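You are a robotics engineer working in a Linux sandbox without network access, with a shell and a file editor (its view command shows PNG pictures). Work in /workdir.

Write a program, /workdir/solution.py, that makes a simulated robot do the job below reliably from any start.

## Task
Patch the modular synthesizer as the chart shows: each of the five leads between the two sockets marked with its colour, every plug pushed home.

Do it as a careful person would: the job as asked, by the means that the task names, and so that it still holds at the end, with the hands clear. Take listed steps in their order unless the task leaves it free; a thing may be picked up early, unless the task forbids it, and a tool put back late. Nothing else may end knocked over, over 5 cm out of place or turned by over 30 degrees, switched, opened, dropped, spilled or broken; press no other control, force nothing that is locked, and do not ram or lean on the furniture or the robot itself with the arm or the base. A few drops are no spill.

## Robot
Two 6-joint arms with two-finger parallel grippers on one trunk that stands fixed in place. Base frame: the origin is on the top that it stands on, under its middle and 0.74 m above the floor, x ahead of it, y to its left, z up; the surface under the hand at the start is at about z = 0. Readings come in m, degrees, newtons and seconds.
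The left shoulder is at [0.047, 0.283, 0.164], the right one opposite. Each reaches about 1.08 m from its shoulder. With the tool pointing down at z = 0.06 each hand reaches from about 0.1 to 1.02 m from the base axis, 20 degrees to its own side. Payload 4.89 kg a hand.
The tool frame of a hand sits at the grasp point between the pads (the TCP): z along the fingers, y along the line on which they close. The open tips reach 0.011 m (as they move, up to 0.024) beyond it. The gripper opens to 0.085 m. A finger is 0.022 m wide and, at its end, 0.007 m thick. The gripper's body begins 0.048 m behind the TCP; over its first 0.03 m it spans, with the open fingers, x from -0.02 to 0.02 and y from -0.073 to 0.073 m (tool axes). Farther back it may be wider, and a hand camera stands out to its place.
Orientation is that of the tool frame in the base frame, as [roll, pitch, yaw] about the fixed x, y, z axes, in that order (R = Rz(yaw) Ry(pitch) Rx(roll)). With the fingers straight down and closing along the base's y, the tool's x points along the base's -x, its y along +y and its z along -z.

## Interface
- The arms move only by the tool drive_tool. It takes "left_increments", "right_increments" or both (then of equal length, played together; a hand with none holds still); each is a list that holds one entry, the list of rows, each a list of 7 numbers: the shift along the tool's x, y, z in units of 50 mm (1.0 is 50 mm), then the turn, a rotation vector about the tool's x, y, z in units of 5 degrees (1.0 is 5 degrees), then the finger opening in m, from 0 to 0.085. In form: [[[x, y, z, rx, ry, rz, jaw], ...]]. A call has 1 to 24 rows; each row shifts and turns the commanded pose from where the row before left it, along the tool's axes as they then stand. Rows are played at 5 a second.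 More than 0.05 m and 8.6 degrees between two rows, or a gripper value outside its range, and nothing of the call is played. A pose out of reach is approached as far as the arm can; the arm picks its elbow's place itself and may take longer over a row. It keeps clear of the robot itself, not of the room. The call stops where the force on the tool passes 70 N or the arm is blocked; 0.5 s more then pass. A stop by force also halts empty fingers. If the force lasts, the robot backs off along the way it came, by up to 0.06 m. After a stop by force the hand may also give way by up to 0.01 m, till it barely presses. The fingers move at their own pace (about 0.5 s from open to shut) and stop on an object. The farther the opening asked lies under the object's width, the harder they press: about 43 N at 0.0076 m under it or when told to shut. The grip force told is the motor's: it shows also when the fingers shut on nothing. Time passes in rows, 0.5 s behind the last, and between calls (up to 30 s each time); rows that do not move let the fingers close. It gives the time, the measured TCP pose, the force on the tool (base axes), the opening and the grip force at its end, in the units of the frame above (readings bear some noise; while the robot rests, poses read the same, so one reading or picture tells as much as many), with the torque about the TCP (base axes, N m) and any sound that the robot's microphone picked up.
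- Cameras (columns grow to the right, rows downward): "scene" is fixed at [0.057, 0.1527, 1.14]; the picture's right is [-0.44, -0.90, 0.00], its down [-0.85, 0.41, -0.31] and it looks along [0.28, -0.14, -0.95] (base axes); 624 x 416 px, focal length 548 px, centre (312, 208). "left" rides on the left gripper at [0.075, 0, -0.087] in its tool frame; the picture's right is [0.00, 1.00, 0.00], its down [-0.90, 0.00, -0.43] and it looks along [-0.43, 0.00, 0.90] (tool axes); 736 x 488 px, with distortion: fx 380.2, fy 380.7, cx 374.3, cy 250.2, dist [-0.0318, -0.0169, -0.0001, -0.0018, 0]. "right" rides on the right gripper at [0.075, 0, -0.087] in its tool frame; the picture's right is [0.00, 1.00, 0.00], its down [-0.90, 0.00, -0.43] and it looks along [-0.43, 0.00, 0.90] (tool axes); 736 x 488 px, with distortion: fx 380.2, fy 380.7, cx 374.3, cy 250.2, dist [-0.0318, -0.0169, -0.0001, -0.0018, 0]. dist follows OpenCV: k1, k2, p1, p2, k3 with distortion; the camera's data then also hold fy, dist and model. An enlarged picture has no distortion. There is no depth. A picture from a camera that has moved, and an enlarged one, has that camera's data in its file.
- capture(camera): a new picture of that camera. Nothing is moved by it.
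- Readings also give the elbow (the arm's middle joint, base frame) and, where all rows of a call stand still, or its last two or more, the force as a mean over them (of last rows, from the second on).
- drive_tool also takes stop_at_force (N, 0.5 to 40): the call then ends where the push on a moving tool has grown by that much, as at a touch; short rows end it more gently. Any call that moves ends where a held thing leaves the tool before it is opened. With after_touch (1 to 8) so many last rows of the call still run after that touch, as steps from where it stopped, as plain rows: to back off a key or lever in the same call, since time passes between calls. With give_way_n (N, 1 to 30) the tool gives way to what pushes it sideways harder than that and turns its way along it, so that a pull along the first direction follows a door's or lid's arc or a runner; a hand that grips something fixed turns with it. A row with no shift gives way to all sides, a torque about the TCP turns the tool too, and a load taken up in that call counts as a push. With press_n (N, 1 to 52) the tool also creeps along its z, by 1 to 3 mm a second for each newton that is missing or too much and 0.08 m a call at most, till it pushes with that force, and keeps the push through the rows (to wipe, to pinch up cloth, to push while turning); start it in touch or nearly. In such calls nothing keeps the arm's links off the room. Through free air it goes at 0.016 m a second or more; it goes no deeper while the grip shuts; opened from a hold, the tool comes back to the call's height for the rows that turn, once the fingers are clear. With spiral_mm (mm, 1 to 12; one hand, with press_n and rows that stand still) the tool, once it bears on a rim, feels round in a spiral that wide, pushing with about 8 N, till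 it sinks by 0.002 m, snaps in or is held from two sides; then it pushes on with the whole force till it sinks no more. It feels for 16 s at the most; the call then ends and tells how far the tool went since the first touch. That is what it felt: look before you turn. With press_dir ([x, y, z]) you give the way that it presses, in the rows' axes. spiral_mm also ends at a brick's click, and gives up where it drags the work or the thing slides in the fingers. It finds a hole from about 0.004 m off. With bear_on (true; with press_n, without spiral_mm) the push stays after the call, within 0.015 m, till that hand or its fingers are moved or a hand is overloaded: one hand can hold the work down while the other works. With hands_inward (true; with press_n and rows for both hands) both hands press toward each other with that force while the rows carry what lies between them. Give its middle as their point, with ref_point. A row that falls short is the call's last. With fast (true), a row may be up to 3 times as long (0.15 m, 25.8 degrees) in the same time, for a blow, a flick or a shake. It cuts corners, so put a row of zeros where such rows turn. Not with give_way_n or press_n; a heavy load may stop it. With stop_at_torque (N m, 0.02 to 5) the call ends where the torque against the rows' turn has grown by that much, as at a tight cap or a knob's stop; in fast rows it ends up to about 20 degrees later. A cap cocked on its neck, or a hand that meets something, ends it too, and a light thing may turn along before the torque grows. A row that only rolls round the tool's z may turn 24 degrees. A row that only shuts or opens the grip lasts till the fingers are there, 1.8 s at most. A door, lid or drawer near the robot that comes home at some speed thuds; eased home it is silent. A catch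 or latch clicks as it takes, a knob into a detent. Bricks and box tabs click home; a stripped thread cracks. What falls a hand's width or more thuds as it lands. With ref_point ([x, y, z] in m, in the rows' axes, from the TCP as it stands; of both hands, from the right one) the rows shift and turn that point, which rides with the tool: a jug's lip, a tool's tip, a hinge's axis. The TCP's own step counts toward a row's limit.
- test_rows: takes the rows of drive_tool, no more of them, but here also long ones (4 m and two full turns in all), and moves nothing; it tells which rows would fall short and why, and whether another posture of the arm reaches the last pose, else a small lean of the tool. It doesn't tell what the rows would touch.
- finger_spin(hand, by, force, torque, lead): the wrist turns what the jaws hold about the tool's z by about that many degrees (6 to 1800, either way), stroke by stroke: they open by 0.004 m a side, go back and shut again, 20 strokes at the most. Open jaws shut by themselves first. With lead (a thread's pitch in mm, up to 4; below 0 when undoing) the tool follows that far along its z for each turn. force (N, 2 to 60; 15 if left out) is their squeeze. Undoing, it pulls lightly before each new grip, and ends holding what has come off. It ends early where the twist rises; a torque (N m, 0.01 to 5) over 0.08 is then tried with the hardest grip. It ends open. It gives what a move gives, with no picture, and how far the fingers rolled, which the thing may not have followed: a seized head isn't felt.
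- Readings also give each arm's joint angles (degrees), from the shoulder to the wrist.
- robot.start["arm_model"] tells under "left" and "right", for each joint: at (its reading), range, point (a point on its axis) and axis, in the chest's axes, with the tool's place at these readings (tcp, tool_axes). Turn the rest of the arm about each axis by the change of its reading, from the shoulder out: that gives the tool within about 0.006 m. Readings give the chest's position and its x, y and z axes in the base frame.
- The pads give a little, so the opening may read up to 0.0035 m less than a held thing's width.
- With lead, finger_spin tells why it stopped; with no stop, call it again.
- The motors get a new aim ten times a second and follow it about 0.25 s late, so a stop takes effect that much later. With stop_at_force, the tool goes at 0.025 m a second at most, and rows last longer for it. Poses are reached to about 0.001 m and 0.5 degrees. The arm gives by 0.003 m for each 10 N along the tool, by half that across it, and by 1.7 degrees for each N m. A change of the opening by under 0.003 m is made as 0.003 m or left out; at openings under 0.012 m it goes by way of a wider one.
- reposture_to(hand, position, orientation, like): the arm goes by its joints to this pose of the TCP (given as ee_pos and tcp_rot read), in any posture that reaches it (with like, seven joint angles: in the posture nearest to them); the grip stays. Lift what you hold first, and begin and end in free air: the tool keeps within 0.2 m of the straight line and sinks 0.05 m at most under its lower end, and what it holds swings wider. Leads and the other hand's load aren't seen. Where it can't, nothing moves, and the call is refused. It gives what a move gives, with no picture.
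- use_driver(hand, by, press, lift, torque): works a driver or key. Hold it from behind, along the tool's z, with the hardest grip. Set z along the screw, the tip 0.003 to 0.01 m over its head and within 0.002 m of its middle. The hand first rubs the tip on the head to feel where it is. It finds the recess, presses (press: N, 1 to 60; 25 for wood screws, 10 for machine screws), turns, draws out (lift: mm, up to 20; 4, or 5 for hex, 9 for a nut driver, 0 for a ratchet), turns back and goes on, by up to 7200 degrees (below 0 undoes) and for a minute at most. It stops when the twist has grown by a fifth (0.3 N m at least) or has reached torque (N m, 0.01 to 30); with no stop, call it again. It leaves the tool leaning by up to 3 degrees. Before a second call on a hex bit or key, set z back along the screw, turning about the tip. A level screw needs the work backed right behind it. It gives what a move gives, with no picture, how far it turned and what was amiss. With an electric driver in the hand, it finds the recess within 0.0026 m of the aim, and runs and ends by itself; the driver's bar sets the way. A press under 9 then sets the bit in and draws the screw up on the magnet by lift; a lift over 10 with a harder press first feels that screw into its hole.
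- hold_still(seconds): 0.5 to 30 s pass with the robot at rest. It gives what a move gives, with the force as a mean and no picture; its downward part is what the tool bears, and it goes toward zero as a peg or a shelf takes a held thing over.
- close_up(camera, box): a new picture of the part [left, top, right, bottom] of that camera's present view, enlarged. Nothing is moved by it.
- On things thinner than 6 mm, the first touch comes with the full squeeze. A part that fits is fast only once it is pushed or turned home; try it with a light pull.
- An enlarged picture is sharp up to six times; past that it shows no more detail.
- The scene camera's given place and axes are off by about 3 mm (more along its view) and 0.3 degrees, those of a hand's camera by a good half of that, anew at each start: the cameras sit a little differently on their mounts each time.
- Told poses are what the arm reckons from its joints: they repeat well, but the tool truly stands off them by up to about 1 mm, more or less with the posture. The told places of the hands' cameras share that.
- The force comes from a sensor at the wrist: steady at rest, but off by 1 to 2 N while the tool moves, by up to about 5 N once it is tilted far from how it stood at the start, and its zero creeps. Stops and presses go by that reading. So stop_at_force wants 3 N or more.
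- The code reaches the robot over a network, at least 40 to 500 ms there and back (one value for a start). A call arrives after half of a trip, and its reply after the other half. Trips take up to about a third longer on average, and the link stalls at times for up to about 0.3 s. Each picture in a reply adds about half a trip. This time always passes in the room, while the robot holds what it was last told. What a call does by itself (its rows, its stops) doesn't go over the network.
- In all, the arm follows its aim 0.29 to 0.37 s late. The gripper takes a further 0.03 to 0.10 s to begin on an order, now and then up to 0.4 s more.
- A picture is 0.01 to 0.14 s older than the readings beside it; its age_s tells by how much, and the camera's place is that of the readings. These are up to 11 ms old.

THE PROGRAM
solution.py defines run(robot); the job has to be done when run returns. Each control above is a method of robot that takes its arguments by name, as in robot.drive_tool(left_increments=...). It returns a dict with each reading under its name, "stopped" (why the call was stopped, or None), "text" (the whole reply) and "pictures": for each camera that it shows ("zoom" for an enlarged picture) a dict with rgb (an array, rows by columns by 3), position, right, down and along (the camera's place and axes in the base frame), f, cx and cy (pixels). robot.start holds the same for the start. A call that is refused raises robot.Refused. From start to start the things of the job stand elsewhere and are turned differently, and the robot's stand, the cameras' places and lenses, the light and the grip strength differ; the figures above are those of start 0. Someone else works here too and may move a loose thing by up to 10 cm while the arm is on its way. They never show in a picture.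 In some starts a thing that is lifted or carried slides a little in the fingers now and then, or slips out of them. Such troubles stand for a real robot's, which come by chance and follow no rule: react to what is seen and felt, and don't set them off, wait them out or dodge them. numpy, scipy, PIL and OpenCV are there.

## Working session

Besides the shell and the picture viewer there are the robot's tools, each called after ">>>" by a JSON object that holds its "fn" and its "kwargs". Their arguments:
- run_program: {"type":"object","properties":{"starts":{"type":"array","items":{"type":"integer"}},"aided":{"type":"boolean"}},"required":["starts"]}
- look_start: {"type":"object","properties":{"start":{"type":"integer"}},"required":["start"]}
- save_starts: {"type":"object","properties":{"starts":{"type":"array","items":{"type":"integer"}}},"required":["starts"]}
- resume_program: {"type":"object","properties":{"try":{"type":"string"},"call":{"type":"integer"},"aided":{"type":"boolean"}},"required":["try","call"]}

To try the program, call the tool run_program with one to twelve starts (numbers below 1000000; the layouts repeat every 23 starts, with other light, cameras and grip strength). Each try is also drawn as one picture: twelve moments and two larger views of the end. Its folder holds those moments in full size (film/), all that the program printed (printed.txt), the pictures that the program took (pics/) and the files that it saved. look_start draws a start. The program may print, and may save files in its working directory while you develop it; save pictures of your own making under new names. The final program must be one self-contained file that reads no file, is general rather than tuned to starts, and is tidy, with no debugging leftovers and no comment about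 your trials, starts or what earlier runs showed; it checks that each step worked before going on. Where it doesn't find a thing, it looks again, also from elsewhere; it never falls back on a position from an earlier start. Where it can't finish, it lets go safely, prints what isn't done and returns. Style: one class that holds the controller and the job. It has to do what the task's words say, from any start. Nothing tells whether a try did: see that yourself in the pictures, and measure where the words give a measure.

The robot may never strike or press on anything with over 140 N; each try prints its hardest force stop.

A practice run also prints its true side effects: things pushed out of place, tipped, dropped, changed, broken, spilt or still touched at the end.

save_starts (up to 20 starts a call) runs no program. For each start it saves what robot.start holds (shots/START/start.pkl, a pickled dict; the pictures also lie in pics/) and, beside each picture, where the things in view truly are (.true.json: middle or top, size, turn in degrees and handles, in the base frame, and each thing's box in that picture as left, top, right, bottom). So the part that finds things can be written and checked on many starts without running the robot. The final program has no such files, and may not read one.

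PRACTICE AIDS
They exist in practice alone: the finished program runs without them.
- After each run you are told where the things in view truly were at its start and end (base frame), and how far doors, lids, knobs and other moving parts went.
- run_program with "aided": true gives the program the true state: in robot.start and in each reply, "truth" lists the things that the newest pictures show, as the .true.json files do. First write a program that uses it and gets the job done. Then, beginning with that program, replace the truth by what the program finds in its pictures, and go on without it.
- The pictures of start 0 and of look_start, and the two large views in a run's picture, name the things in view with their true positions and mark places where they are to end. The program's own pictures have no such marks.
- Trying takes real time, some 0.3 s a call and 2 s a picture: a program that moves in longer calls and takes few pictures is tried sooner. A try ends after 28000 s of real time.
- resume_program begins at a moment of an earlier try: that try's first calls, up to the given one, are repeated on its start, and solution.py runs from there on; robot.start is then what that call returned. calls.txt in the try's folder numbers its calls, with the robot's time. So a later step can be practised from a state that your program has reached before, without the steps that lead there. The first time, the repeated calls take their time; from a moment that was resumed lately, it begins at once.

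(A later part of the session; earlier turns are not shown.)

```bash
cd /workdir; cat src/6_hands.py
```

```text
    # ------------------------------------------------------------------ picking a plug up

    def pin_grips(self, plug):
        """Ways to pinch a plug's pin from above, as (cost, place, axes)."""
        sideways = unit(cross(plug.axis, UP) + 1e-6 * LEFT)
        grips = []
        for lean, roll, depth in itertools.product(np.radians([0, 10, -10, 20, -20, 34, -34]),
                                                   np.radians([0, 12, -12, 25, -25]), (0.0053, 0.004, 0.0028)):
            down = spin(plug.axis, roll) @ cross(plug.axis, sideways)
            axes = frame(down * np.cos(lean) - plug.axis * np.sin(lean), plug.axis)
            deep = depth - 0.022 * max(np.sin(lean), 0)
            back = PIN_END - 0.0045 - (deep + BARREL_RADIUS) * max(-np.tan(lean), 0)
            corner = point_on(plug, back) + deep * down
            cost = abs(lean) + 1.5 * abs(roll) + 150 * (0.0053 - depth) + 0.3 * angle_between(axes[:, 2], -UP)
            cost += 2 * (lean < -0.2)  # leaves the other hand no room, but serves to lay the plug elsewhere
            grips.append((cost, corner + axes @ [0.011, 0, -FINGERTIP], axes))
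        return self.ranked(grips)

    def grip_options(self, hand, plug, grips, others=None):
        """Those of the grips that this hand can make, each with the state above it from which it goes down."""
        neighbours = [beads(other.tip, point_on(other, PLUG_END), BARREL_RADIUS, 0.008)
                      for plugs in self.loose.values() for other in plugs
                      if norm(other.tip - plug.tip) > 0.005]
        neighbours = np.vstack([np.zeros((0, 4))] + neighbours)
        for cost, place, axes in grips:
            state = self.posture(hand, place, axes)
            if not state or self.clearance({hand: state}, others, {hand: 0.006}) < 0.0008:
                continue
            for width, approach in itertools.product((0.03, 0.02), (UP, -axes[:, 2])):
                way = [self.shifted(state, rise * approach) for rise in (0, 0.025, 0.05, 0.075, 0.1)]
                if (all(way) and abs(way[-1].joints[5] - state.joints[5]) < 1
                        and self.gap(self.spheres(state, width)[1], neighbours) > 0.002
                        and all(self.clearance({hand: step}, others, {hand: width}) > 0.0008 for step in way)):
                    yield Record(goals={hand: way[-1]}, grip=state, width=width, approach=approach, cost=cost)
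                    break

    def rest(self, plug, colour):
        """The measured plug, laid flat on the table or the panel if that is where it lies."""
        middle = point_on(plug, BARREL_MIDDLE)
        on_case = box_distance(self.case, level(middle) + 0.03 * UP) < 0
        height = BARREL_RADIUS + CASE_HEIGHT * on_case
        eye = np.mean([view.eye for view in plug.views], axis=0)
        plug.lying = middle[2] < height + 0.006 and abs(plug.axis[2]) < 0.35
        if plug.lying:
            axis = unit(level(plug.axis))
            middle = eye + (middle - eye) * (height - eye[2]) / (middle[2] - eye[2])
            flat = self.fit_plug(plug.views, colour, Record(tip=middle + axis * BARREL_MIDDLE, axis=axis),
                                 (0.005, 0.005, 1e-5, 0.3, 1e-3), search=0.002)
            if flat:
                plug.tip, plug.axis = flat.tip, flat.axis
        return plug

    def curl(self, colour, plug):
        """The side of a plug to which its lead curls: 1 for left, -1 for right, 0 if the other plug is unknown."""
        return np.sign(sum((other.tip - plug.tip) @ cross(UP, plug.axis) for other in self.loose[colour]))

    def grips(self, hand, radius):
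        return abs(self.width(hand) - 2 * radius) < 0.003

    def pick(self, hand, colour, plug):
        """Pinch a plug by its pin and lift it."""
        self.log("PICK", hand, colour, plug.tip * 1000, plug.axis)  #D
        option = self.travel(self.grip_options(hand, plug, self.pin_grips(plug)))
        self.log("grip", option.cost, option.width, option.approach, option.grip.axes[:, 2])  #D
        self.jaw[hand] = option.width
        self.glide(self.shifted(option.grip, 0.05 * option.approach))
        view = self.snap(hand)
        still = self.fit_plug([view], colour, plug, (0.005, 0.005, 0.0005, 0.1, 0.02))
        self.log("still", still and (still.match, still.support, (still.tip - plug.tip) * 1000))  #D
        crept = still and point_on(still, PIN_END) - point_on(plug, PIN_END)
        if not still or still.match < 0.5 or norm(crept) > 0.006:
            self.glide(option.goals[hand])
            raise RuntimeError(f"the {colour} plug is no longer where it was seen")
        crept *= max(0, 1 - 0.0015 / (norm(crept) + 1e-9))
        self.glide(self.shifted(option.grip, crept + 0.008 * option.approach))
        goal = option.grip.place + crept - 0.004 * plug.lying * UP
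        touched = self.nudge(hand, goal - self.state(hand).place, step=0.002, stop_at_force=3.5)
        if touched:
            self.nudge(hand, 0.0008 * UP)
        state = self.state(hand)
        self.log("  down", (state.place - option.grip.place) * 1000, touched)  #D
        self.set_jaw(hand, 0.0)
        if not self.grips(hand, PIN_RADIUS):
            self.set_jaw(hand, option.width)
            self.glide(option.goals[hand])
            raise RuntimeError(f"the fingers did not close on the {colour} pin")
        flat = np.array([1, 0, 1])
        self.held[hand] = Record(colour=colour, by_pin=True, tip=(plug.tip + crept - state.place) @ state.axes * flat,
                                 axis=unit(plug.axis @ state.axes * flat))
        self.curls[colour] = self.curl(colour, plug)
        self.loose[colour] = [other for other in self.loose[colour] if norm(other.tip - plug.tip) > 0.005]
        self.glide(option.goals[hand])

    # ------------------------------------------------------------------ handing it over

    def aim(self, hand, hold, tip, axis, sideways):
        """The state in which a hand that holds a plug in this way has its tip here, pointing along the axis."""
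        axes = frame(axis, sideways) @ frame(hold.axis, LEFT).T
        return self.posture(hand, tip - axes @ hold.tip, axes)

    def taking(self, taker, plug, sideways):
        """The taker's states for a handover: two to look from, one in line with the plug, and the grip."""
        grip = self.aim(taker, BARREL_HOLD, plug.tip, plug.axis, sideways)
        if not grip:
            return None
        shifts = [(0.005, 0.035, -0.09), (0.005, -0.035, -0.09), (0, 0, -0.06)]
        states = [self.shifted(grip, grip.axes @ shift) for shift in shifts] + [grip]
        return states if all(states) and np.ptp([state.joints[5] for state in states]) < 1 else None

    def meetings(self, giver, anchor=None):
        """Options for where to hand the held plug over, the best first; the anchor is where its cable is fast."""
        taker, hold, now = OTHER[giver], self.held[giver], self.state(giver)
        places = []
        for x, y, z, bearing in itertools.product(np.arange(0.2, 0.51, 0.05), np.arange(-0.5, 0.51, 0.05), (0.16, 0.23),
                                                  np.radians(np.arange(0, 360, 15))):
            tip, outward = np.array([x, y, z]), heading(bearing)
            cost = 0.4 * angle_between(outward, SIDE[giver] * LEFT) + 2 * z
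            if anchor is None:
                cost += 2 * norm(level(tip - now.place)) + abs(x - 0.33) - 4 * z
            else:
                span = norm(tip - 0.062 * outward + 0.037 * UP - anchor)
                if span > SPAN - 0.02:
                    continue
                cost += 5 * abs(span - 0.23) + 0.8 * angle_between(outward, unit(level(tip - anchor))) + abs(x - 0.33)
            cost += 8 * self.loop_depth(beads(tip, tip - 0.14 * outward + 0.12 * UP, 0.03, 0.1))
            places.append((cost, tip, outward))
        options = []
        for cost, tip, outward in sorted(places, key=lambda place: place[0])[:1500]:
            for extra, pitch in ((0, 0.55), (0.25, 0.85), (0.4, 0.25)):
                axis, sideways = outward * np.cos(pitch) - UP * np.sin(pitch), cross(outward, UP)
                state = self.aim(giver, hold, tip, axis, sideways)
                if state:
                    options.append((cost + extra + 0.25 * abs(state.joints[5] - now.joints[5]), state, sideways))
        for cost, state, sideways in self.ranked(options):
            steps = self.taking(taker, self.plug_in(state), sideways)
            away = self.shifted(state, -0.08 * state.axes[:, 2])
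            if (steps and away and self.clearance({giver: state}, {taker: steps[0]}, {taker: 0.04}, True) >= MARGIN
                    and self.clearance({giver: away}, {taker: steps[-1]}, {giver: 0.03, taker: 0.04}) >= 0.006
                    and all(self.clearance({taker: step}, {giver: state}, {taker: 0.04}, step is not steps[-1])
                            >= (0.006 if step is steps[-1] else MARGIN) for step in steps[::-1])):
                yield Record(goals={giver: state}, cost=cost)

    def anchor(self, colour):
        fast = [self.sockets[index] + (PLUG_END - PIN_END) * UP for index in self.patch[colour] if index in self.filled]
        return fast[0] if fast else None

    def hand_over(self, giver):
        """Pass the plug that one hand holds by the pin to the other, which takes it by the barrel."""
        taker, colour = OTHER[giver], self.held[giver].colour
        self.park(taker)
        option = self.travel(option for option in self.meetings(giver, self.anchor(colour))
                             if self.clearance(option.goals, roomy=True) >= MARGIN)
        self.log("meeting", option.cost)  #D
        state = self.state(giver)
        plug = self.plug_in(state)
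        self.log("HANDOVER", giver, plug.tip * 1000, plug.axis)  #D
        steps = self.taking(taker, plug, state.axes[:, 1])
        if not steps:
            raise RuntimeError("the plug is out of the other hand's reach")
        self.travel(iter([Record(goals={taker: steps[0]})]), {taker: 0.04})
        views = [self.snap(taker)]
        self.glide(steps[1])
        views.append(self.snap(taker))
        seen = self.fit_plug(views, colour, plug, (0.005, 0.002, 0.004, 0.03, 0.15), state.axes[:, 1])
        self.log("seen", seen and (seen.match, seen.support, (seen.tip - plug.tip) @ state.axes * 1000, (seen.axis - plug.axis) @ state.axes))  #D
        if not seen or seen.match < 0.6:
            seen = next((found for found in self.find_plugs(views, colour) if norm(found.tip - plug.tip) < 0.04), None)
        if not seen:
            raise RuntimeError(f"the {colour} plug was not seen in the {giver} hand")
        steps = self.taking(taker, seen, state.axes[:, 1])
        if not steps or self.clearance({taker: steps[3]}, None, {taker: 0.04}) < 0.002:
            raise RuntimeError(f"the {colour} plug lies awkwardly in the {giver} hand")
        self.glide(steps[2])
        self.glide(steps[3], step=0.015)
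        if norm(self.state(taker).place - steps[3].place) > 0.001:
            self.glide(steps[3])
        grip = self.state(taker)
        self.set_jaw(taker, 0.0)
        if not self.grips(taker, BARREL_RADIUS):
            self.set_jaw(taker, 0.04)
            self.glide(steps[2])
            raise RuntimeError(f"the fingers did not close on the {colour} barrel")
        flat = np.array([1, 0, 1])
        self.set_jaw(giver, 0.03)
        self.held[giver] = None
        self.held[taker] = Record(colour=colour, by_pin=False, tip=(seen.tip - grip.place) @ grip.axes * flat,
                                  axis=unit(seen.axis @ grip.axes * flat))
        self.glide(self.shifted(state, -0.08 * state.axes[:, 2]))

    def check_hold(self, hand):
        """See where the plug sits in the fingers now."""
        state, hold, view = self.state(hand), self.held[hand], self.snap(hand)
        seen = self.fit_plug([view], hold.colour, self.plug_in(state), (0.004, 0.0005, 0.001, 0.01, 0.03), state.axes[:, 1])
        self.log("hold", seen and (seen.match, seen.support, ((seen.tip - state.place) @ state.axes - hold.tip) * 1000, seen.axis @ state.axes - hold.axis))  #D
        if seen and seen.match > 0.6:
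            hold.tip = (seen.tip - state.place) @ state.axes * [1, 0, 1]
            hold.axis = unit(seen.axis @ state.axes * [1, 0, 1])

    # ------------------------------------------------------------------ plugging it in

    def upright(self, hand, tip, trail):
        """The state with the held plug pointing down, its tip here and its cable leaving towards the trail."""
        hold = self.held[hand] if self.held[hand] and not self.held[hand].by_pin else BARREL_HOLD
        return self.aim(hand, hold, tip, -UP, cross(UP, trail))

    def descent(self, hand, index, trail):
        """The states on the way down into a socket, if the hand can take it; else None."""
        states = [self.upright(hand, self.sockets[index] + height * UP, trail) for height in (HOVER, 0.03, 0, -PIN_END)]
        others = {OTHER[hand]: self.parked(OTHER[hand])}
        if (all(states) and np.ptp([state.joints[5] for state in states]) < 1
                and all(self.clearance({hand: state}, others, {hand: 0.028}, skip=index) >= 0.004
                        for state in states[::-1])):
            return states
        return None

    def covering(self, colour, ends):
        """How much a lead's loop would be in the way of the other leads' empty sockets; ends are (socket, trail)."""
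        (a, a_trail), (b, b_trail) = ((self.sockets[index], trail) for index, trail in ends)
        for reach in np.arange(0.13, 0, -0.01):
            corners = np.array([a, a + reach * a_trail, b + reach * b_trail, b])
            if norm(np.diff(corners, axis=0)).sum() < 0.85 * CABLE_LENGTH:
                break
        empty = self.sockets[[index for name in HUES if name != colour for index in self.missing(name)]]
        gaps = np.min([segment_distance(*pair, empty) for pair in zip(corners, corners[1:])], axis=0)
        return np.exp(-(gaps / 0.035) ** 2).sum()

    def crowding(self, colour, spot):
        """How hard a pin would be to reach at this place on the table."""
        others = [point_on(plug, np.linspace(0, 0.22, 23)) for name in HUES if name != colour for plug in self.loose[name]]
        limits = [box_distance(self.case, spot) - 0.08, box_distance(self.chart, spot) - 0.09, self.wall - 0.12 - spot[0],
                  norm(spot) - 0.26, 0.45 - abs(spot[1]),
                  *(norm(level(spot - arm.points[0])) - 0.24 for arm in self.arms.values()),
                  *(0.5 * (norm(level(points - spot)).min() - 0.05) for points in others)]
        return -15 * np.minimum(limits, 0).sum() + 8 * self.loop_depth(np.array([[*level(spot) + 0.1 * UP, 0.02]]))

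    def trail_options(self, colour, curl):
        """Ways to lay a lead out from one of its sockets onto the table, as (cost, socket, trail), the best first."""
        options = []
        for (index, mate), bearing in itertools.product(itertools.permutations(self.patch[colour]),
                                                        np.radians(np.arange(0, 360, 10))):
            trail, socket = heading(bearing), self.sockets[index]
            spots = level(socket) + LANDINGS @ [trail, curl * cross(trail, UP)]
            cost = np.mean([self.crowding(colour, spot) for spot in spots])
            if cost < 1.2:
                cost += 0.3 * min(self.covering(colour, [(index, trail), (mate, heading(angle))])
                                  for angle in np.radians(np.arange(0, 360, 45)))
                cost += 0.3 * np.exp(-(segment_distance(socket, socket + 0.2 * trail, self.sockets[mate]) / 0.04) ** 2)
                cost += 0.5 * (index in self.trails and trail @ self.trails[index] > 0.99)
                options.append((cost, index, trail))
        return self.ranked(options)

    def landings(self, hand, colour, curl):
        """Options for bringing a hanging lead to one of its sockets so that its other plug comes to lie on free table."""
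        others = {OTHER[hand]: self.parked(OTHER[hand])}
        for cost, index, trail in self.trail_options(colour, curl):
            way = [self.upright(hand, level(self.sockets[index]) + out * trail + height * UP, trail)
                   for out, height in ((0.22, 0.48), (0.22, 0.4), (0.21, 0.27), (0.12, 0.2))]
            way = way if way[0] else way[1:]
            down = all(way) and self.descent(hand, index, trail)
            if (down and np.ptp([state.joints[5] for state in way + down]) < 1.5
                    and all(self.clearance({hand: state}, others) >= MARGIN for state in way)):
                yield Record(goals={hand: way[0]}, way=way[1:] + down[:1], index=index, trail=trail, cost=cost)

    def lay_out(self, hand):
        """Lift the whole lead and carry it to its first socket; gives that socket and the cable's direction."""
        state, colour = self.state(hand), self.held[hand].colour
        rise = (0.48 - self.plug_in(state).tip[2]) * UP
        shifts = (0 * UP, 0.06 * AHEAD, -0.06 * AHEAD, 0.06 * LEFT, -0.06 * LEFT, -0.08 * UP, -0.16 * UP)
        self.travel(self.reachable(hand, [(norm(shift), state.place + rise + shift, state.axes) for shift in shifts]))
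        option = self.travel(self.landings(hand, colour, self.curls[colour]))
        self.log("LAY", option.cost, option.index, option.trail, self.curls[colour])  #D
        self.loose[colour] = []
        for state in option.way:
            self.glide(state)
        return option.index, option.trail

    def bring_over(self, hand):
        """Carry the lead's second plug to its socket; gives that socket and the cable's direction."""
        colour = self.held[hand].colour
        first, index = sorted(self.patch[colour], key=lambda index: index not in self.filled)
        trails = [(self.covering(colour, [(first, self.trails[first]), (index, trail)])
                   + 0.3 * angle_between(trail, unit(self.sockets[first] - self.sockets[index] + 0.05 * self.trails[first])),
                   trail) for trail in map(heading, np.radians(np.arange(0, 360, 15)))]

        def options():
            for _, trail in self.ranked(trails):
                down = self.descent(hand, index, trail)
                if down:
                    yield Record(goals={hand: down[0]}, trail=trail)

        return index, self.travel(options()).trail

    def push_home(self, hand, index):
        """Push the held plug down into a socket step by step, easing off sideways; tells (snapped, depth)."""
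        def depth():
            return (self.sockets[index] - self.plug_in(self.state(hand)).tip)[2]

        rest, snapped = self.force(hand), False
        self.nudge(hand, (depth() - 0.007) * UP, stop_at_force=8)
        trace = []  #D
        for _ in range(20):
            load = self.force(hand) - rest
            trace.append("%.0f:%.0f%s" % (depth() * 1000, load[2], "*" * snapped))  #D
            if load[2] > (22 if snapped else RIM_PUSH if depth() < 0.01 else PUSH) or depth() > PIN_END + 0.007:
                break
            self.nudge(hand, level(load) * 0.00015 * (norm(level(load)) > 1.5) - 0.003 * UP, step=0.002)
            snapped |= "snap" in self.reply["text"]
        self.log("pushed", " ".join(trace), self.reply[hand + "_finger_force"])  #D
        reached = depth()
        self.nudge(hand, (self.force(hand) - rest) * [0.00015, 0.00015, 0.00028])
        return snapped, reached

    def insert(self, hand, index, trail):
        """Push the held plug home, from over its socket, and let go of it."""
        colour, socket = self.held[hand].colour, self.sockets[index]
        self.log("INSERT", hand, colour, index, socket * 1000, trail)  #D
        self.glide(self.upright(hand, socket + 0.02 * UP, trail))
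        self.check_hold(hand)
        for offset in (0, 0.003, -0.003, 0.006, -0.006):
            self.glide(self.upright(hand, socket + 0.01 * UP + offset * trail, trail), step=0.01)
            snapped, depth = self.push_home(hand, index)
            if depth > 0.01:
                break
        if not snapped:
            self.nudge(hand, (max(depth, 0) + 0.02) * UP)
            self.glide(self.shifted(self.state(hand), HOVER * UP))
            raise RuntimeError(f"the {colour} plug did not go home")
        self.set_jaw(hand, 0.028)
        self.held[hand] = None
        self.filled[index], self.trails[index] = colour, trail
        self.withdraw(hand, 0.035 * UP)
        proud = self.standing(index, self.snap(hand))
        if proud and proud > 0.003:
            self.proud[index] = proud
        self.withdraw(hand, 0.03 * UP - 0.02 * trail)
        self.withdraw(hand, 0.15 * UP)

    def withdraw(self, hand, shift):
        """Move the empty hand away from the panel gently; if a cable has caught on it, work it loose."""
        goal, axes = self.state(hand).place + shift, self.state(hand).axes
        for sidestep in ([0.03, 0, 0], [-0.03, 0.02, 0], [-0.03, -0.02, 0], [0.03, 0.03, 0], [0.03, -0.03, 0]):
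            if not self.nudge(hand, goal - self.state(hand).place, stop_at_force=SNAG / 2):
                return
            self.log("SNAG", self.force(hand), self.state(hand).place * 1000)  #D
            self.scene()  #D
            slack = self.shifted(self.state(hand), level(axes @ sidestep) - 0.02 * UP)
            if slack and self.clearance({hand: slack}) > 0.003:
                self.nudge(hand, slack.place - self.state(hand).place, step=0.005, stop_at_force=2 * SNAG)
            self.set_jaw(hand, 0.078 - self.jaw[hand])
        raise RuntimeError(f"a cable holds the {hand} hand back")

    def standing(self, index, view):
        """How far a plug stands proud of its socket; None if the view doesn't show it there."""
        home = self.sockets[index] - PIN_END * UP
        fits = [self.fit_plug([view], self.filled[index], Record(tip=home + rise * UP, axis=-UP),
                              (0.004, 0.0006, 0.0006, 0.015, 0.015), search=0.003) for rise in np.arange(0, PIN_END, 0.006)]
        seen = max(filter(None, fits), key=lambda fit: fit.support, default=None)
        self.log("standing", index, seen and (seen.match, seen.support, seen.foot, (seen.tip - home) * 1000))  #D
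        return (seen.tip - home)[2] if seen and seen.match > 0.8 and seen.support >= 15 and seen.foot >= 4 else None

    def unplug(self, index):
        """Draw a plug out of its socket again and keep it in hand."""
        colour, socket = self.filled[index], self.sockets[index]
        self.log("UNPLUG", colour, index)  #D
        choices = [(abs(turn) - SIDE[hand] * self.trails[index][1], hand, spin(UP, turn) @ self.trails[index])
                   for hand in HANDS for turn in np.radians([0, 15, -15, 30, -30, 50, -50])]
        for _, hand, trail in self.ranked(choices):
            down = self.descent(hand, index, trail)
            if down:
                break
        else:
            raise RuntimeError(f"the {colour} plug cannot be reached in its socket")
        self.park(OTHER[hand])
        self.travel(iter([Record(goals={hand: down[0]})]), {hand: 0.028})
        self.glide(self.shifted(down[-1], self.proud.get(index, 0) * UP), step=0.015)
        self.set_jaw(hand, 0.0)
        if not self.grips(hand, BARREL_RADIUS):
            self.set_jaw(hand, 0.028)
            self.glide(down[0])
            raise RuntimeError(f"the fingers did not close on the {colour} barrel")
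        self.held[hand] = Record(colour=colour, **vars(BARREL_HOLD))
        del self.filled[index]
        self.proud.pop(index, None)
        self.nudge(hand, 0.045 * UP)
        self.glide(down[0])

    def put_down(self, hand):
        """Lay the held plug on a free part of the table."""
        hold, now, options = self.held[hand], self.state(hand), []
        anchor = self.anchor(hold.colour)
        self.log("PUT DOWN", hand)  #D
        for x, y, steeper in itertools.product(np.arange(0.25, 0.56, 0.03), np.arange(-0.45, 0.46, 0.03), (0, 0.3, 0.6)):
            tip = np.array([x, y, 0.015])
            outward = unit(level(tip - (self.case.middle if anchor is None else anchor)))
            cost = self.crowding(hold.colour, level(tip)) + steeper + norm(tip - now.place)
            cost += sum(20 * max(0.09 - norm(level(other.tip - tip)), 0) for other in self.loose[hold.colour])
            if cost < 2.5 and (anchor is None or 0.2 < norm(tip - anchor) < SPAN + 0.02):
                pitch = steeper + (0 if hold.by_pin else 0.6)
                state = self.aim(hand, hold, tip, outward * np.cos(pitch) - UP * np.sin(pitch), cross(outward, UP))
                above = state and self.shifted(state, HOVER * UP)
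                if above:
                    options.append((cost, above, state))
        option = self.travel(Record(goals={hand: above}, low=state) for _, above, state in self.ranked(options)
                             if self.clearance({hand: state}, None, {hand: 0.03}) > 0.004
                             and self.clearance({hand: above}, roomy=True) > MARGIN)
        self.glide(option.low)
        self.loose[hold.colour] = [self.plug_in(self.state(hand))]
        self.set_jaw(hand, 0.03)
        self.held[hand] = None
        self.glide(option.goals[hand])
```

```bash
cd /workdir; cat src/7_job.py src/9_run.py
```

```text
    # ------------------------------------------------------------------ the job

    def search(self, colour):
        """Look for a loose plug: first where its lead was laid out, then over the whole table."""
        middle = level(self.case.middle)
        spots = [level(self.sockets[index]) + 0.22 * self.trails[index]
                 for index in self.patch[colour] if index in self.filled]
        spots += [middle + shift for shift in (0.3 * LEFT, -0.3 * LEFT, 0.07 * UP + 0.05 * LEFT, 0.07 * UP - 0.05 * LEFT)]
        spots += [middle + [x, sign * y, 0] for x, y in ((-0.17, 0.15), (0.15, 0.3), (0.12, 0.05), (0, 0.5))
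                  for sign in (1, -1)]
        for spot in spots:
            hand = "left" if spot[1] > middle[1] else "right"
            self.park(OTHER[hand])
            self.scene()  #D
            self.note_plugs(self.stereo(hand, spot, SIDE[hand] * LEFT, 0.3))
            self.log("SEARCH", spot * 1000, [(p.tip * 1000, p.axis) for p in self.loose[colour]])  #D
            if self.loose[colour]:
                return
        raise RuntimeError(f"no loose {colour} plug was found")

    def choose_pick(self, colour, hands):
        """The best (hand, plug) among the loose plugs of a colour, or None."""
        choices = []
        for hand, plug in itertools.product(hands, self.loose[colour]):
            other = OTHER[hand]
            option = next(self.grip_options(hand, plug, self.pin_grips(plug), {other: self.parked(other)}), None)
            if not option:
                continue
            cost = option.cost - 3 * SIDE[hand] * plug.tip[1]
            if self.anchor(colour) is None:
                landing = next(self.landings(other, colour, self.curl(colour, plug)), Record(cost=2))
                cost += 2 * landing.cost + 2.5 * SIDE[hand] * plug.tip[1]
            choices.append((cost, hand, plug))
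        self.log("choices", [(round(c, 2), h, (p.tip * 1000).round()) for c, h, p in choices])  #D
        return self.ranked(choices)[0][1:] if choices else None

    def fetch(self, colour):
        """Find a loose plug of the colour and lift it."""
        if not self.loose[colour]:
            self.search(colour)
        plug = self.loose[colour][0]
        hand, plug = self.choose_pick(colour, HANDS) or ("left" if plug.tip[1] > 0 else "right", plug)
        self.park(OTHER[hand])
        views = self.stereo(hand, point_on(plug, BARREL_MIDDLE), plug.axis, 0.19)
        self.note_plugs(views)
        self.loose[colour] = [plug for plug in self.loose[colour] if getattr(plug, "views", None) is views]
        if not self.loose[colour]:
            raise RuntimeError(f"the {colour} plug is no longer where it was seen")
        choice = self.choose_pick(colour, [hand])
        if choice:
            self.pick(hand, colour, choice[1])
        elif self.anchor(colour) is not None and not self.choose_pick(colour, HANDS):
            self.unplug(next(index for index in self.patch[colour] if index in self.filled))
        else:
            raise RuntimeError(f"no {colour} plug can be gripped")

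    def next_lead(self):
        """The lead to go on with: one that is begun, else the one that is the least in the others' way."""
        options = []
        for colour in HUES:
            if self.missing(colour) or set(self.patch[colour]) & set(self.proud):
                begun = self.anchor(colour) is not None
                costs = [] if begun else [option[0] for curl in (1, -1) for option in self.trail_options(colour, curl)]
                options.append((min(costs, default=2) - 4 * begun + 3 * (self.failures[colour] // 4), colour))
        self.log("order", [(round(c, 2), n) for c, n in options])  #D
        return min(options)[1] if options else None

    def patch_one(self, colour):
        """Bring one plug of a lead into its socket."""
        fast = sorted((index for index in self.patch[colour] if index in self.filled), key=lambda i: i not in self.proud)
        if fast and (fast[0] in self.proud or self.setbacks % 3 == 2):
            self.unplug(fast[0])
        else:
            self.fetch(colour)
        for hand in HANDS:
            if self.held[hand] and self.held[hand].by_pin:
                self.hand_over(hand)
        hand = next(hand for hand in HANDS if self.held[hand])
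        self.park(OTHER[hand])
        self.insert(hand, *(self.lay_out(hand) if self.anchor(colour) is None else self.bring_over(hand)))

    def inspect(self):
        """Look the patch over from several sides, and note the plugs that have come out or stand proud."""
        readings = {index: [] for index in self.filled}
        for bearing, index in itertools.product((0.9, 1.5, 0.4, 2.0, 0, 1.2), sorted(readings)):
            if index not in readings or bearing in [seen_from for seen_from, _ in readings[index]]:
                continue
            hand = "left" if self.sockets[index][1] > self.case.middle[1] - 0.02 else "right"
            self.park(OTHER[hand])
            poses = []
            for yaw, lean, distance in itertools.product((0, 0.25, -0.25, 0.5), (0.25, 0.1), (0.31, 0.35, 0.39)):
                side = spin(UP, -SIDE[hand] * (bearing + yaw)) @ -AHEAD
                axes = frame(-UP * np.cos(lean) - side * np.sin(lean), side)
                poses.append((abs(yaw) - 2 * lean + 4 * distance,
                              self.sockets[index] - axes @ (CAMERA + distance * unit([-0.3, 0, 0.9])), axes))
            self.travel(self.reachable(hand, poses, JAW_OPEN), {hand: JAW_OPEN})
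            view = self.snap(hand)
            rings = self.on_plane(view, self.find_rings(view, self.sockets[0][2]), self.sockets[0])
            for other in sorted(readings):
                sight = view.eye - self.sockets[other]
                if other != index and (norm(sight) > 0.42 or unit(sight)[2] > 0.93):
                    continue
                proud = self.standing(other, view)
                readings[other].append((bearing, proud))
                heights = [height for _, height in readings[other] if height is not None]
                if proud is None and np.any(norm(rings - self.sockets[other]) < 0.003):
                    self.loose[self.filled.pop(other)] = []
                elif len(heights) > 1 and min(heights[-2:]) > 0.002:
                    self.proud[other] = np.median(heights)
                elif proud is None or abs(proud) > 0.002:
                    continue
                del readings[other]
        self.log("INSPECT", list(readings), self.proud, len(self.filled))  #D

    def recover(self):
        """After a setback, get the hands free and clear."""
        for hand in HANDS:
            hold = self.held[hand]
            if hold and self.width(hand) < 0.002:
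                self.held[hand], self.loose[hold.colour] = None, []
            height = self.state(hand).place[2]
            if height < (0.12 if self.held[hand] else 0.28):
                self.withdraw(hand, (0.08 if self.held[hand] else 0.3 - height) * UP)
        for hand in sorted(HANDS, key=lambda hand: bool(self.held[hand])):
            if self.held[hand]:
                self.put_down(hand)
            self.park(hand)

    def attempt(self, step, *arguments):
        try:
            step(*arguments)
            return True
        except (RuntimeError, self.robot.Refused) as setback:
            self.log("SETBACK", setback)  #D
            self.scene()  #D
            self.setbacks += 1
            return False

    def run(self):
        self.survey()
        for _ in range(26):
            colour = self.next_lead()
            if not colour:
                self.attempt(self.inspect)
                colour = self.next_lead()
            if not colour:
                break
            if self.attempt(self.patch_one, colour):
                self.setbacks = 0
            else:
                self.failures[colour] += 1
                any(self.attempt(self.recover) for _ in range(4))
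        any(self.attempt(self.recover) for _ in range(4))
        self.scene()  #D

def run(robot):
    Patcher(robot).run()
```

```bash
cd /workdir; cat src/4_pictures.py
```

```text
    # ------------------------------------------------------------------ pictures

    def snap(self, hand):
        return self.develop(hand, self.robot.capture(camera=hand)["pictures"][hand])

    def develop(self, hand, picture):
        """Turn a picture into a view: free of distortion and colour cast, with what may hide things in it."""
        f, cx, cy = picture["f"], picture["cx"], picture["cy"]
        lens = np.array([[f, 0, cx], [0, f, cy], [0, 0, 1]])
        taken = np.array([[f, 0, cx], [0, picture.get("fy", f), cy], [0, 0, 1]])
        distortion = np.array(picture.get("dist", np.zeros(5)), float)
        rgb = cv2.undistort(np.asarray(picture["rgb"], np.float32), taken, distortion, None, lens)
        if hand not in self.white:
            pixels = cv2.blur(rgb, (5, 5))[::4, ::4].reshape(-1, 3)
            value = pixels.max(axis=1)
            grey = pixels[(pixels.min(axis=1) > 0.6 * value) & (value > np.median(value)) & (value < 250)]
            self.white[hand] = np.median(grey / grey.mean(axis=1, keepdims=True), axis=0).astype(np.float32)
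        axes = Rotation.from_matrix(np.array([picture[key] for key in ("right", "down", "along")])).as_matrix()
        state = self.state(hand)
        eye = state.place - self.mount[hand][6:] + state.axes @ CAMERA
        view = Record(hand=hand, rgb=cv2.GaussianBlur(rgb / self.white[hand], (0, 0), 0.7), f=f, lens=lens,
                      centre=np.array([cx, cy]), told=(eye, axes),
                      fingers=[box for side in HANDS for box in self.finger_boxes(side)], tints={})
        self.mount_view(view, self.mount[hand])
        self.dump(view)  #D
        return view

    @staticmethod
    def mount_view(view, mount):
        """Correct a view's pose by its camera's shift and turn on the mount, and by its arm's offset."""
        eye, axes = view.told
        view.eye = eye + mount[:3] @ axes + mount[6:]
        view.axes = Rotation.from_rotvec(mount[3:6]).as_matrix() @ axes

    @staticmethod
    def project(view, points):
        local = (points - view.eye) @ view.axes.T
        return view.centre + view.f * local[..., :2] / np.maximum(local[..., 2:], 1e-3)

    @staticmethod
    def rays(view, pixels):
        return unit((np.asarray(pixels) - view.centre) / view.f @ view.axes[:2] + view.axes[2])

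    def on_plane(self, view, pixels, point, normal=UP):
        rays = self.rays(view, pixels)
        return view.eye + rays * ((point - view.eye) @ normal / (rays @ normal))[..., None]

    def triangulate(self, sightings):
        """The point nearest to the rays of (view, pixel) pairs, and how far the worst ray misses it."""
        rays = [(view.eye, self.rays(view, pixel)) for view, pixel in sightings]
        across = [np.eye(3) - np.outer(ray, ray) for _, ray in rays]
        point = np.linalg.solve(sum(across) + 1e-9 * np.eye(3), sum(m @ eye for m, (eye, _) in zip(across, rays)))
        return point, max(norm(m @ (point - eye)) for m, (eye, _) in zip(across, rays))

    @staticmethod
    def sample(image, pixels):
        return map_coordinates(image, [pixels[..., 1], pixels[..., 0]], order=1, cval=0.0)

    def visible(self, view, points):
        pixels = self.project(view, points)
        seen = np.all((pixels > 3) & (pixels < np.array(view.rgb.shape[1::-1]) - 4), axis=-1)
        for box in view.fingers + ([self.case] if self.case else []):
            seen &= ~box_hides(box, view.eye, points)
        return seen

    @staticmethod
    def tint(view, colour):
        """How strongly each pixel shows the colour, and the mask of the pixels that have it."""
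        if colour not in view.tints:
            red, green, blue = cv2.split(view.rgb)
            a, b, hue = red - (green + blue) / 2, (green - blue) * 0.866, np.radians(HUES[colour])
            along, across = a * np.cos(hue) + b * np.sin(hue), b * np.cos(hue) - a * np.sin(hue)
            strength = np.maximum(along - 1.5 * np.abs(across), 0).astype(np.float32)
            mask = strength > 0.3 * np.maximum(np.maximum(red, green), blue) + 4
            view.tints[colour] = Record(strength=strength, mask=mask.astype(np.float32))
        return view.tints[colour]

    def other_lead(self, view, colour, pixels):
        """Whether a lead of another colour shows at these pixels, and so may hide this one."""
        return sum(self.sample(self.tint(view, name).mask, pixels) for name in HUES if name != colour) > 0.5

    def blobs(self, view, colour, thickness):
        """Patches of a colour that are thicker than so many pixels (a number, or one for each pixel)."""
        mask = cv2.morphologyEx(self.tint(view, colour).mask.astype(np.uint8), cv2.MORPH_CLOSE, np.ones((3, 3)))
        depth = cv2.distanceTransform(mask, cv2.DIST_L2, cv2.DIST_MASK_PRECISE)
        count, labels = cv2.connectedComponents((2 * depth - 1 > thickness).astype(np.uint8))
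        found = []
        for label in range(1, count):
            rows, columns = np.nonzero(labels == label)
            radius = depth[rows, columns].max()
            pixels = np.column_stack([columns, rows])
            middle = np.average(pixels, axis=0, weights=depth[rows, columns] ** 2)
            seeds = []
            for index in np.argsort(norm(pixels - middle) / 20 - depth[rows, columns]):
                seed = Record(pixel=pixels[index], radius=depth[rows[index], columns[index]])
                if seed.radius > 0.75 * radius and all(norm(seed.pixel - old.pixel) > old.radius for old in seeds):
                    seeds.append(seed)
            found.append(Record(pixel=middle, radius=radius, reach=norm(pixels - middle).max(), seeds=seeds))
        return found

    # ------------------------------------------------------------------ finding the synthesizer and the chart

    def find_rings(self, view, height):
        """Pixels of the sockets in a view: bright rings round a dark hole, on a dark panel."""
        step, corner, size = 0.001, np.array([0.0, -0.5, height]), (750, 1000)
        to_view = view.lens @ view.axes @ np.column_stack([step * AHEAD, step * LEFT, corner - view.eye])
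        plan = cv2.warpPerspective(view.rgb.min(axis=2), to_view, size, flags=cv2.INTER_LINEAR | cv2.WARP_INVERSE_MAP,
                                   borderValue=255)

        def around(radius):
            shifts = [np.round(radius / step * heading(angle)[:2]).astype(int) for angle in np.arange(12) * np.pi / 6]
            return np.sort([np.roll(plan, shift, axis=(0, 1)) for shift in shifts], axis=0)

        ring, outside = around(0.0065)[2], around(0.0108)[9]
        score = cv2.blur((ring - np.maximum(outside, cv2.blur(plan, (3, 3)))) / (ring + 20), (3, 3))
        rows, columns = np.nonzero((score == cv2.dilate(score, np.ones((21, 21)))) & (score > 0.15))
        offsets = np.stack(np.meshgrid(*[np.arange(-5, 5.1, 0.25)] * 2), axis=-1).reshape(-1, 2)
        offsets = offsets[norm(offsets) < 4.6]
        holes = []
        for middle in np.column_stack([columns, rows]).astype(float):
            for _ in range(5):
                grey = self.sample(plan, middle + offsets)
                dark = np.clip(np.percentile(grey, 55) - grey, 0, None) + 1e-6
                middle = middle + dark @ offsets / dark.sum()
            holes.append(corner + step * np.append(middle, 0))
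        return self.project(view, np.reshape(holes, (-1, 3)))

    def measure_panel(self, views):
        """Fit the sockets, and the cameras' true places on their mounts, to the rings that the views agree on."""
        tracks = []
        for view in views:
            for pixel in self.find_rings(view, CASE_HEIGHT):
                point = self.on_plane(view, pixel, CASE_HEIGHT * UP)
                near = [track for track in tracks if norm(track.point - point) < 0.015]
                if not near:
                    tracks.append(Record(point=point, sightings=[]))
                (near or tracks[-1:])[0].sightings.append((view, pixel))
        tracks = [track for track in tracks
                  if len(track.sightings) >= max(2, 0.6 * sum(self.visible(view, track.point) for view in views))
                  and self.triangulate(track.sightings)[1] < 0.008]
        tracks = [track for track in tracks if not any(
            norm(track.point - other.point) < 0.035 and len(other.sightings) > len(track.sightings) for other in tracks)]
        if len(tracks) < 2 * len(HUES):
            return False

        def unpack(values):
            points = np.column_stack([values[19:].reshape(-1, 2), np.full(len(tracks), values[18])])
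            return {"left": values[:9], "right": values[9:18]}, points

        def misfit(values):
            mounts, points = unpack(values)
            for view in views:
                self.mount_view(view, mounts[view.hand])
            errors = [(self.project(view, point) - pixel) / 0.5
                      for track, point in zip(tracks, points) for view, pixel in track.sightings]
            return np.concatenate(errors + [values[:18] / np.tile(np.repeat([0.0015, 0.003, 0.0005], 3), 2)])

        first = np.concatenate([np.zeros(18), [CASE_HEIGHT]] + [track.point[:2] for track in tracks])
        fit = least_squares(misfit, first, loss="soft_l1", x_scale=0.001)
        self.log("panel", len(tracks), "rms", np.sqrt(np.mean(misfit(fit.x) ** 2)) * 0.5, fit.x[:19] * 1000)  #D
        self.mount, self.sockets = unpack(fit.x)
        steps = np.array([b - a for a, b in itertools.combinations(self.sockets, 2)])
        angles = np.arctan2(steps[:, 1], steps[:, 0])
        trial = np.radians(np.arange(-30, 30, 0.1))
        yaw = trial[np.argmax(np.exp(20 * (np.cos(4 * (angles - trial[:, None])) - 1)) @ norm(steps))]
        axes = spin(UP, yaw)
        local = self.sockets @ axes
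        low = local.min(axis=0) * [1, 1, 0] - [CASE_FRONT, CASE_SIDE, 0]
        high = local.max(axis=0) * [1, 1, 0] + [CASE_BACK, CASE_SIDE, CASE_HEIGHT]
        self.case = Record(middle=axes @ (low + high) / 2, axes=axes, half=(high - low) / 2)
        last_row = self.sockets[local[:, 0] > local[:, 0].max() - 0.01]
        knobs = last_row + axes[:, 0] * KNOB_BEHIND + 0.004 * UP
        brackets = [level(self.case.middle) + sign * axes[:, 1] * (self.case.half[1] + 0.007) - 0.006 * UP
                    for sign in (1, -1)]
        self.bumps = np.array([[*point, 0.015] for point in (*knobs, *brackets)])
        return True

    def read_chart(self, views):
        """Find the chart's coloured dots in two views and lay their pattern over the sockets."""
        dots = []
        for colour in HUES:
            rounds = [[blob for blob in self.blobs(view, colour, 7) if blob.reach < blob.radius - 2] for view in views]
            for a, b in itertools.product(*rounds):
                point, miss = self.triangulate([(views[0], a.pixel), (views[1], b.pixel)])
                if miss < 0.002 and 0.03 < point[2] < CHART_HEIGHT and point[0] > self.case.middle[0]:
                    dots.append((colour, point))
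        points = np.reshape([point for _, point in dots], (-1, 3))
        self.log("dots", len(dots))  #D
        if len(dots) < 2 * len(HUES):
            return False
        planes = [(a, unit(cross(b - a, c - a))) for a, b, c in itertools.combinations(points, 3)
                  if norm(cross(b - a, c - a)) > 0.002]
        planes = [(a, normal) for a, normal in planes if abs(normal[1]) < 0.6]
        if not planes:
            return False
        on_sheet = max((np.abs((points - a) @ normal) < 0.004 for a, normal in planes), key=np.sum)
        colours, points = [colour for (colour, _), keep in zip(dots, on_sheet) if keep], points[on_sheet]
        if any(colours.count(colour) != 2 for colour in HUES):
            return False
        origin = points.mean(axis=0)
        normal = np.linalg.svd(points - origin)[2][2]
        sheet = frame(normal * -np.sign(normal[0]), UP)
        drawn = (points - origin) @ sheet[:, :2]
        real = ((self.sockets - self.case.middle) @ self.case.axes)[:, :2]

        best = None
        for scale in itertools.product(np.arange(0.5, 1.6, 0.05), repeat=2):
            for anchor in real:
                nearest = norm(((drawn - drawn[0]) / scale + anchor)[:, None] - real).argmin(axis=1)
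                if len(set(nearest)) < len(drawn) or (best and np.array_equal(nearest, best.nearest)):
                    continue
                plane = np.column_stack([real, np.ones(len(real))])
                mapping = np.linalg.lstsq(plane[nearest], drawn, rcond=None)[0]
                if norm(plane[nearest] @ mapping - drawn).max() > 0.005 or np.abs(mapping[[0, 1], [1, 0]]).max() > 0.1:
                    continue
                spare = origin + np.delete(plane, nearest, axis=0) @ mapping @ sheet[:, :2].T
                grey = views[0].rgb.mean(axis=2)
                hole, paper = (self.sample(grey, self.project(views[0], spare + shift * sheet[:, 1]))
                               for shift in (0, 0.012))
                marked = np.sum(hole < 0.75 * paper)
                if not best or marked > best.marked:
                    best = Record(nearest=nearest, marked=marked, middle=origin + sheet[:, 1] * mapping[2, 1])
        if not best:
            return False
        self.patch = {colour: [int(i) for i, name in zip(best.nearest, colours) if name == colour] for colour in HUES}
        foot = best.middle - sheet[:, 0] * best.middle[2] / sheet[2, 0]
        half = np.array([CHART_HEIGHT / sheet[2, 0] / 2, CHART_WIDTH / 2, 0.1])
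        self.chart = Record(middle=foot + sheet @ (half * [1, 0, -1]), axes=sheet, half=half)
        self.wall = (foot + sheet[:, 0] * 2 * half[0])[0] + 0.02
        return True

    # ------------------------------------------------------------------ finding plugs

    def outline(self, view, plug):
        """Points on the edge of a plug's barrel and tail as the view sees it, and directions out of that edge."""
        towards = view.eye - point_on(plug, BARREL_MIDDLE)
        near = unit(towards - plug.axis * (towards @ plug.axis))
        across = cross(plug.axis, near)
        points, outward = [], []
        stations = [(s, BARREL_RADIUS) for s in np.linspace(PIN_END + 0.003, BARREL_END - 0.003, 6)]
        if abs(unit(towards) @ plug.axis) < 0.75:
            stations += [(BARREL_END + 0.006, 0.0039), (BARREL_END + 0.009, 0.0035)]
        for side in (across, -across):
            for station, radius in stations:
                points.append(point_on(plug, station) + radius * side)
                outward.append(side)
            for station, sign in ((PIN_END, 1), (BARREL_END, -1)):
                rim = point_on(plug, station)
                facing = unit(view.eye - rim) @ plug.axis * sign
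                bulge = -near if facing > 0 else near
                angles = (52, 62) if sign < 0 else (35, 45, 55) if facing > 0 else (8, 24, 40)
                for angle in np.radians(angles):
                    radial = np.cos(angle) * bulge + np.sin(angle) * side
                    tangent = cross(plug.axis, radial)
                    normal = unit(cross(tangent, view.eye - rim))
                    points.append(rim + BARREL_RADIUS * radial)
                    outward.append(normal * np.sign(normal @ (radial + sign * plug.axis)))
        return np.array(points), np.array(outward)

    def edges(self, view, colour, plug, search):
        """Where the colour really ends near the points of a plug's outline that are in sight."""
        points, outward = self.outline(view, plug)
        seen = self.visible(view, points) & self.visible(view, points + 0.001 * outward)
        points, outward = points[seen], outward[seen]
        pixels = self.project(view, points)
        normals = unit(self.project(view, points + 0.0005 * outward) - pixels)
        reach = max(search * view.f / norm(view.eye - plug.tip), 2.0) + 1
        offsets = np.arange(-reach, reach + 0.01, 0.25)
        probes = pixels[:, None] + offsets[:, None] * normals[:, None]
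        tint = self.tint(view, colour)
        strength = self.sample(tint.strength, probes)
        fall = -gaussian_filter1d(strength, 2, axis=1, order=1, mode="nearest") * 4
        fall *= self.sample(tint.mask, probes - 2 * normals[:, None]) > 0.5
        peak, each = np.argmax(fall, axis=1), np.arange(len(points))
        good = fall[each, peak] > 0.08 * strength.max(axis=1) + 1.5
        good &= (peak > 1) & (peak < len(offsets) - 2)
        good &= self.sample(tint.mask, probes[each, peak] + 3.5 * normals) < 0.5
        borders = np.where(good[:, None], probes[each, peak], pixels)
        clear = ~(self.other_lead(view, colour, borders + 1.5 * normals) | self.other_lead(view, colour, borders + 3 * normals))
        good &= clear
        return Record(points=points[good], ends=np.sign(np.round(outward[good] @ plug.axis, 3)), normals=normals[good],
                      pixels=borders[good], expected=clear.sum())

    def fit_plug(self, views, colour, guess, spread=(0.01, 0.01, 0.01, 0.5, 0.5), sideways=None, search=0.005):
        """Move a guessed plug till its outline lies on the edges in the views; None if there are hardly any.

        The spread tells how far off the guess may be: shifted lengthwise, sideways and across; turned sideways
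        and across. Sideways is level unless given. Shading draws the edges in, which is fitted along.
        """
        pivot = point_on(guess, BARREL_MIDDLE)
        sideways = cross(guess.axis, UP) + 1e-6 * LEFT if sideways is None else sideways
        axes = frame(guess.axis, sideways)[:, [2, 0, 1]]
        prior = np.array([*spread, 0.5, 0.001])

        def placed(values):
            axis = unit(guess.axis + axes[:, 1:] @ values[3:5])
            return Record(tip=pivot + axes @ values[:3] + axis * BARREL_MIDDLE, axis=axis)

        def errors(values, plug, found):
            moved = placed(values)
            turn = frame(plug.axis, sideways) @ frame(moved.axis, sideways).T
            points = [(edge.points - plug.tip - np.outer(edge.ends * values[6], plug.axis)) @ turn + moved.tip
                      for edge in found]
            return values[5] - EDGE_INSET + np.concatenate([
                np.sum((self.project(view, part) - edge.pixels) * edge.normals, axis=1)
                for view, part, edge in zip(views, points, found)])

        values = np.zeros(7)
        for reach in (search, search, search / 2, 0.0018, 0.0015):
            plug = placed(values)
            found = [self.edges(view, colour, plug, reach) for view in views]
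            if sum(len(edge.points) for edge in found) < 6:
                return None
            for _ in range(4):
                error = errors(values, plug, found)
                slope = np.column_stack([(errors(values + step, plug, found) - error) / 1e-5 for step in 1e-5 * np.eye(7)])
                weight = 2 / (1 + (error / (reach * 600)) ** 2)
                values = values - np.linalg.solve(slope.T * weight @ slope + np.diag(prior ** -2.0),
                                                  slope.T @ (weight * error) + values / prior ** 2)
        close = np.split(np.abs(errors(values, plug, found)) < 1.5, np.cumsum([len(edge.points) for edge in found])[:-1])
        plug = placed(values)
        plug.support = min(int(part.sum()) for part in close)
        plug.match = min((part.sum() + 1) / (edge.expected + 1) for part, edge in zip(close, found))
        plug.foot = sum(int(np.sum(part & (edge.ends > 0))) for part, edge in zip(close, found))
        plug.inset = values[5:] * [1, 1000]  #D
        return plug

    def likeness(self, views, colour, middle, axes):
        """For each axis, how much the views look like a plug with this barrel middle that points that way."""
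        score = np.zeros(len(axes))
        for view in views:
            mask = self.tint(view, colour).mask
            across = unit(np.cross(axes, view.eye - middle))
            for stations, sideways, weight in (((0.031, 0.037, 0.051, 0.057), (-0.0045, 0, 0.0045), 1.0),
                                               ((0.032, 0.044, 0.056), (-0.010, 0.010), -0.5),
                                               ((0.065, 0.070, 0.076), (0,), 0.4),
                                               ((0.068,), (-0.007, 0.007), -0.2),
                                               ((0.008, 0.014, 0.020), (0,), -0.4)):
                points = np.array([middle + (BARREL_MIDDLE - station) * axes + offset * across
                                   for station in stations for offset in sideways])
                pixels = self.project(view, points)
                shown = np.where(self.visible(view, points), self.sample(mask, pixels), 0.5)
                shown = np.maximum(shown, 0.5 * self.other_lead(view, colour, pixels) * (weight > 0))
                score += weight * shown.mean(axis=0)
        return score / len(views)

    def find_plugs(self, views, colour):
        """The plugs of a colour that two views both show, the most certain first."""
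        seeds = []
        for view in views:
            rows, columns = np.indices(view.rgb.shape[:2])
            sink = ((columns - view.centre[0]) * view.axes[0, 2] + (rows - view.centre[1]) * view.axes[1, 2]
                    + view.f * view.axes[2, 2])
            per_metre = np.maximum(-sink, 0.3 * view.f) / max(view.eye[2] - 0.02, 0.05)
            seeds.append([seed for blob in self.blobs(view, colour, 0.009 * per_metre) for seed in blob.seeds])
        index = np.arange(400) + 0.5
        rise = 1 - index / 200
        directions = np.column_stack([np.sqrt(1 - rise ** 2) * wave(2.39996 * index) for wave in (np.cos, np.sin)]
                                     + [rise])

        def on_chart(middle):
            return self.chart and box_distance(self.chart, middle) < (0.003 if middle[2] < 0.02 else 0.012)

        guesses = []
        for a, b in itertools.product(*seeds):
            middle, miss = self.triangulate([(views[0], a.pixel), (views[1], b.pixel)])
            sizes = [seed.radius * ((middle - view.eye) @ view.axes[2]) / view.f for seed, view in zip((a, b), views)]
            if (miss < 0.003 and -0.03 < middle[2] < 0.4 and 0.005 < min(sizes) and max(sizes) < 0.012
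                    and not on_chart(middle)):
                score = self.likeness(views, colour, middle, directions) - 0.1 * np.abs(rise)
                guesses.append((score.max(), middle, directions[np.argmax(score)]))

        def known(middle):
            return any(norm(self.project(view, middle) - self.project(view, point_on(other, BARREL_MIDDLE)))
                       < 0.011 * view.f / norm(middle - view.eye) for other in plugs for view in views)

        plugs = []
        for _, middle, axis in sorted(guesses, key=lambda guess: -guess[0])[:12]:
            plug = not known(middle) and self.fit_plug(views, colour, Record(tip=middle + axis * BARREL_MIDDLE, axis=axis))
            if plug:
                middle = point_on(plug, BARREL_MIDDLE)
                score, reverse = self.likeness(views, colour, middle, np.array([plug.axis, -plug.axis]))
                self.log("  cand", colour, middle * 1000, plug.axis, score, reverse, plug.match, plug.support, plug.inset)  #D
                if (plug.match > 0.4 and score > reverse + 0.15 and score + plug.match > 1.7 and plug.support > 5
                        and middle[2] > 0 and not on_chart(middle) and not known(middle)):
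                    plugs.append(plug)
        return plugs
```

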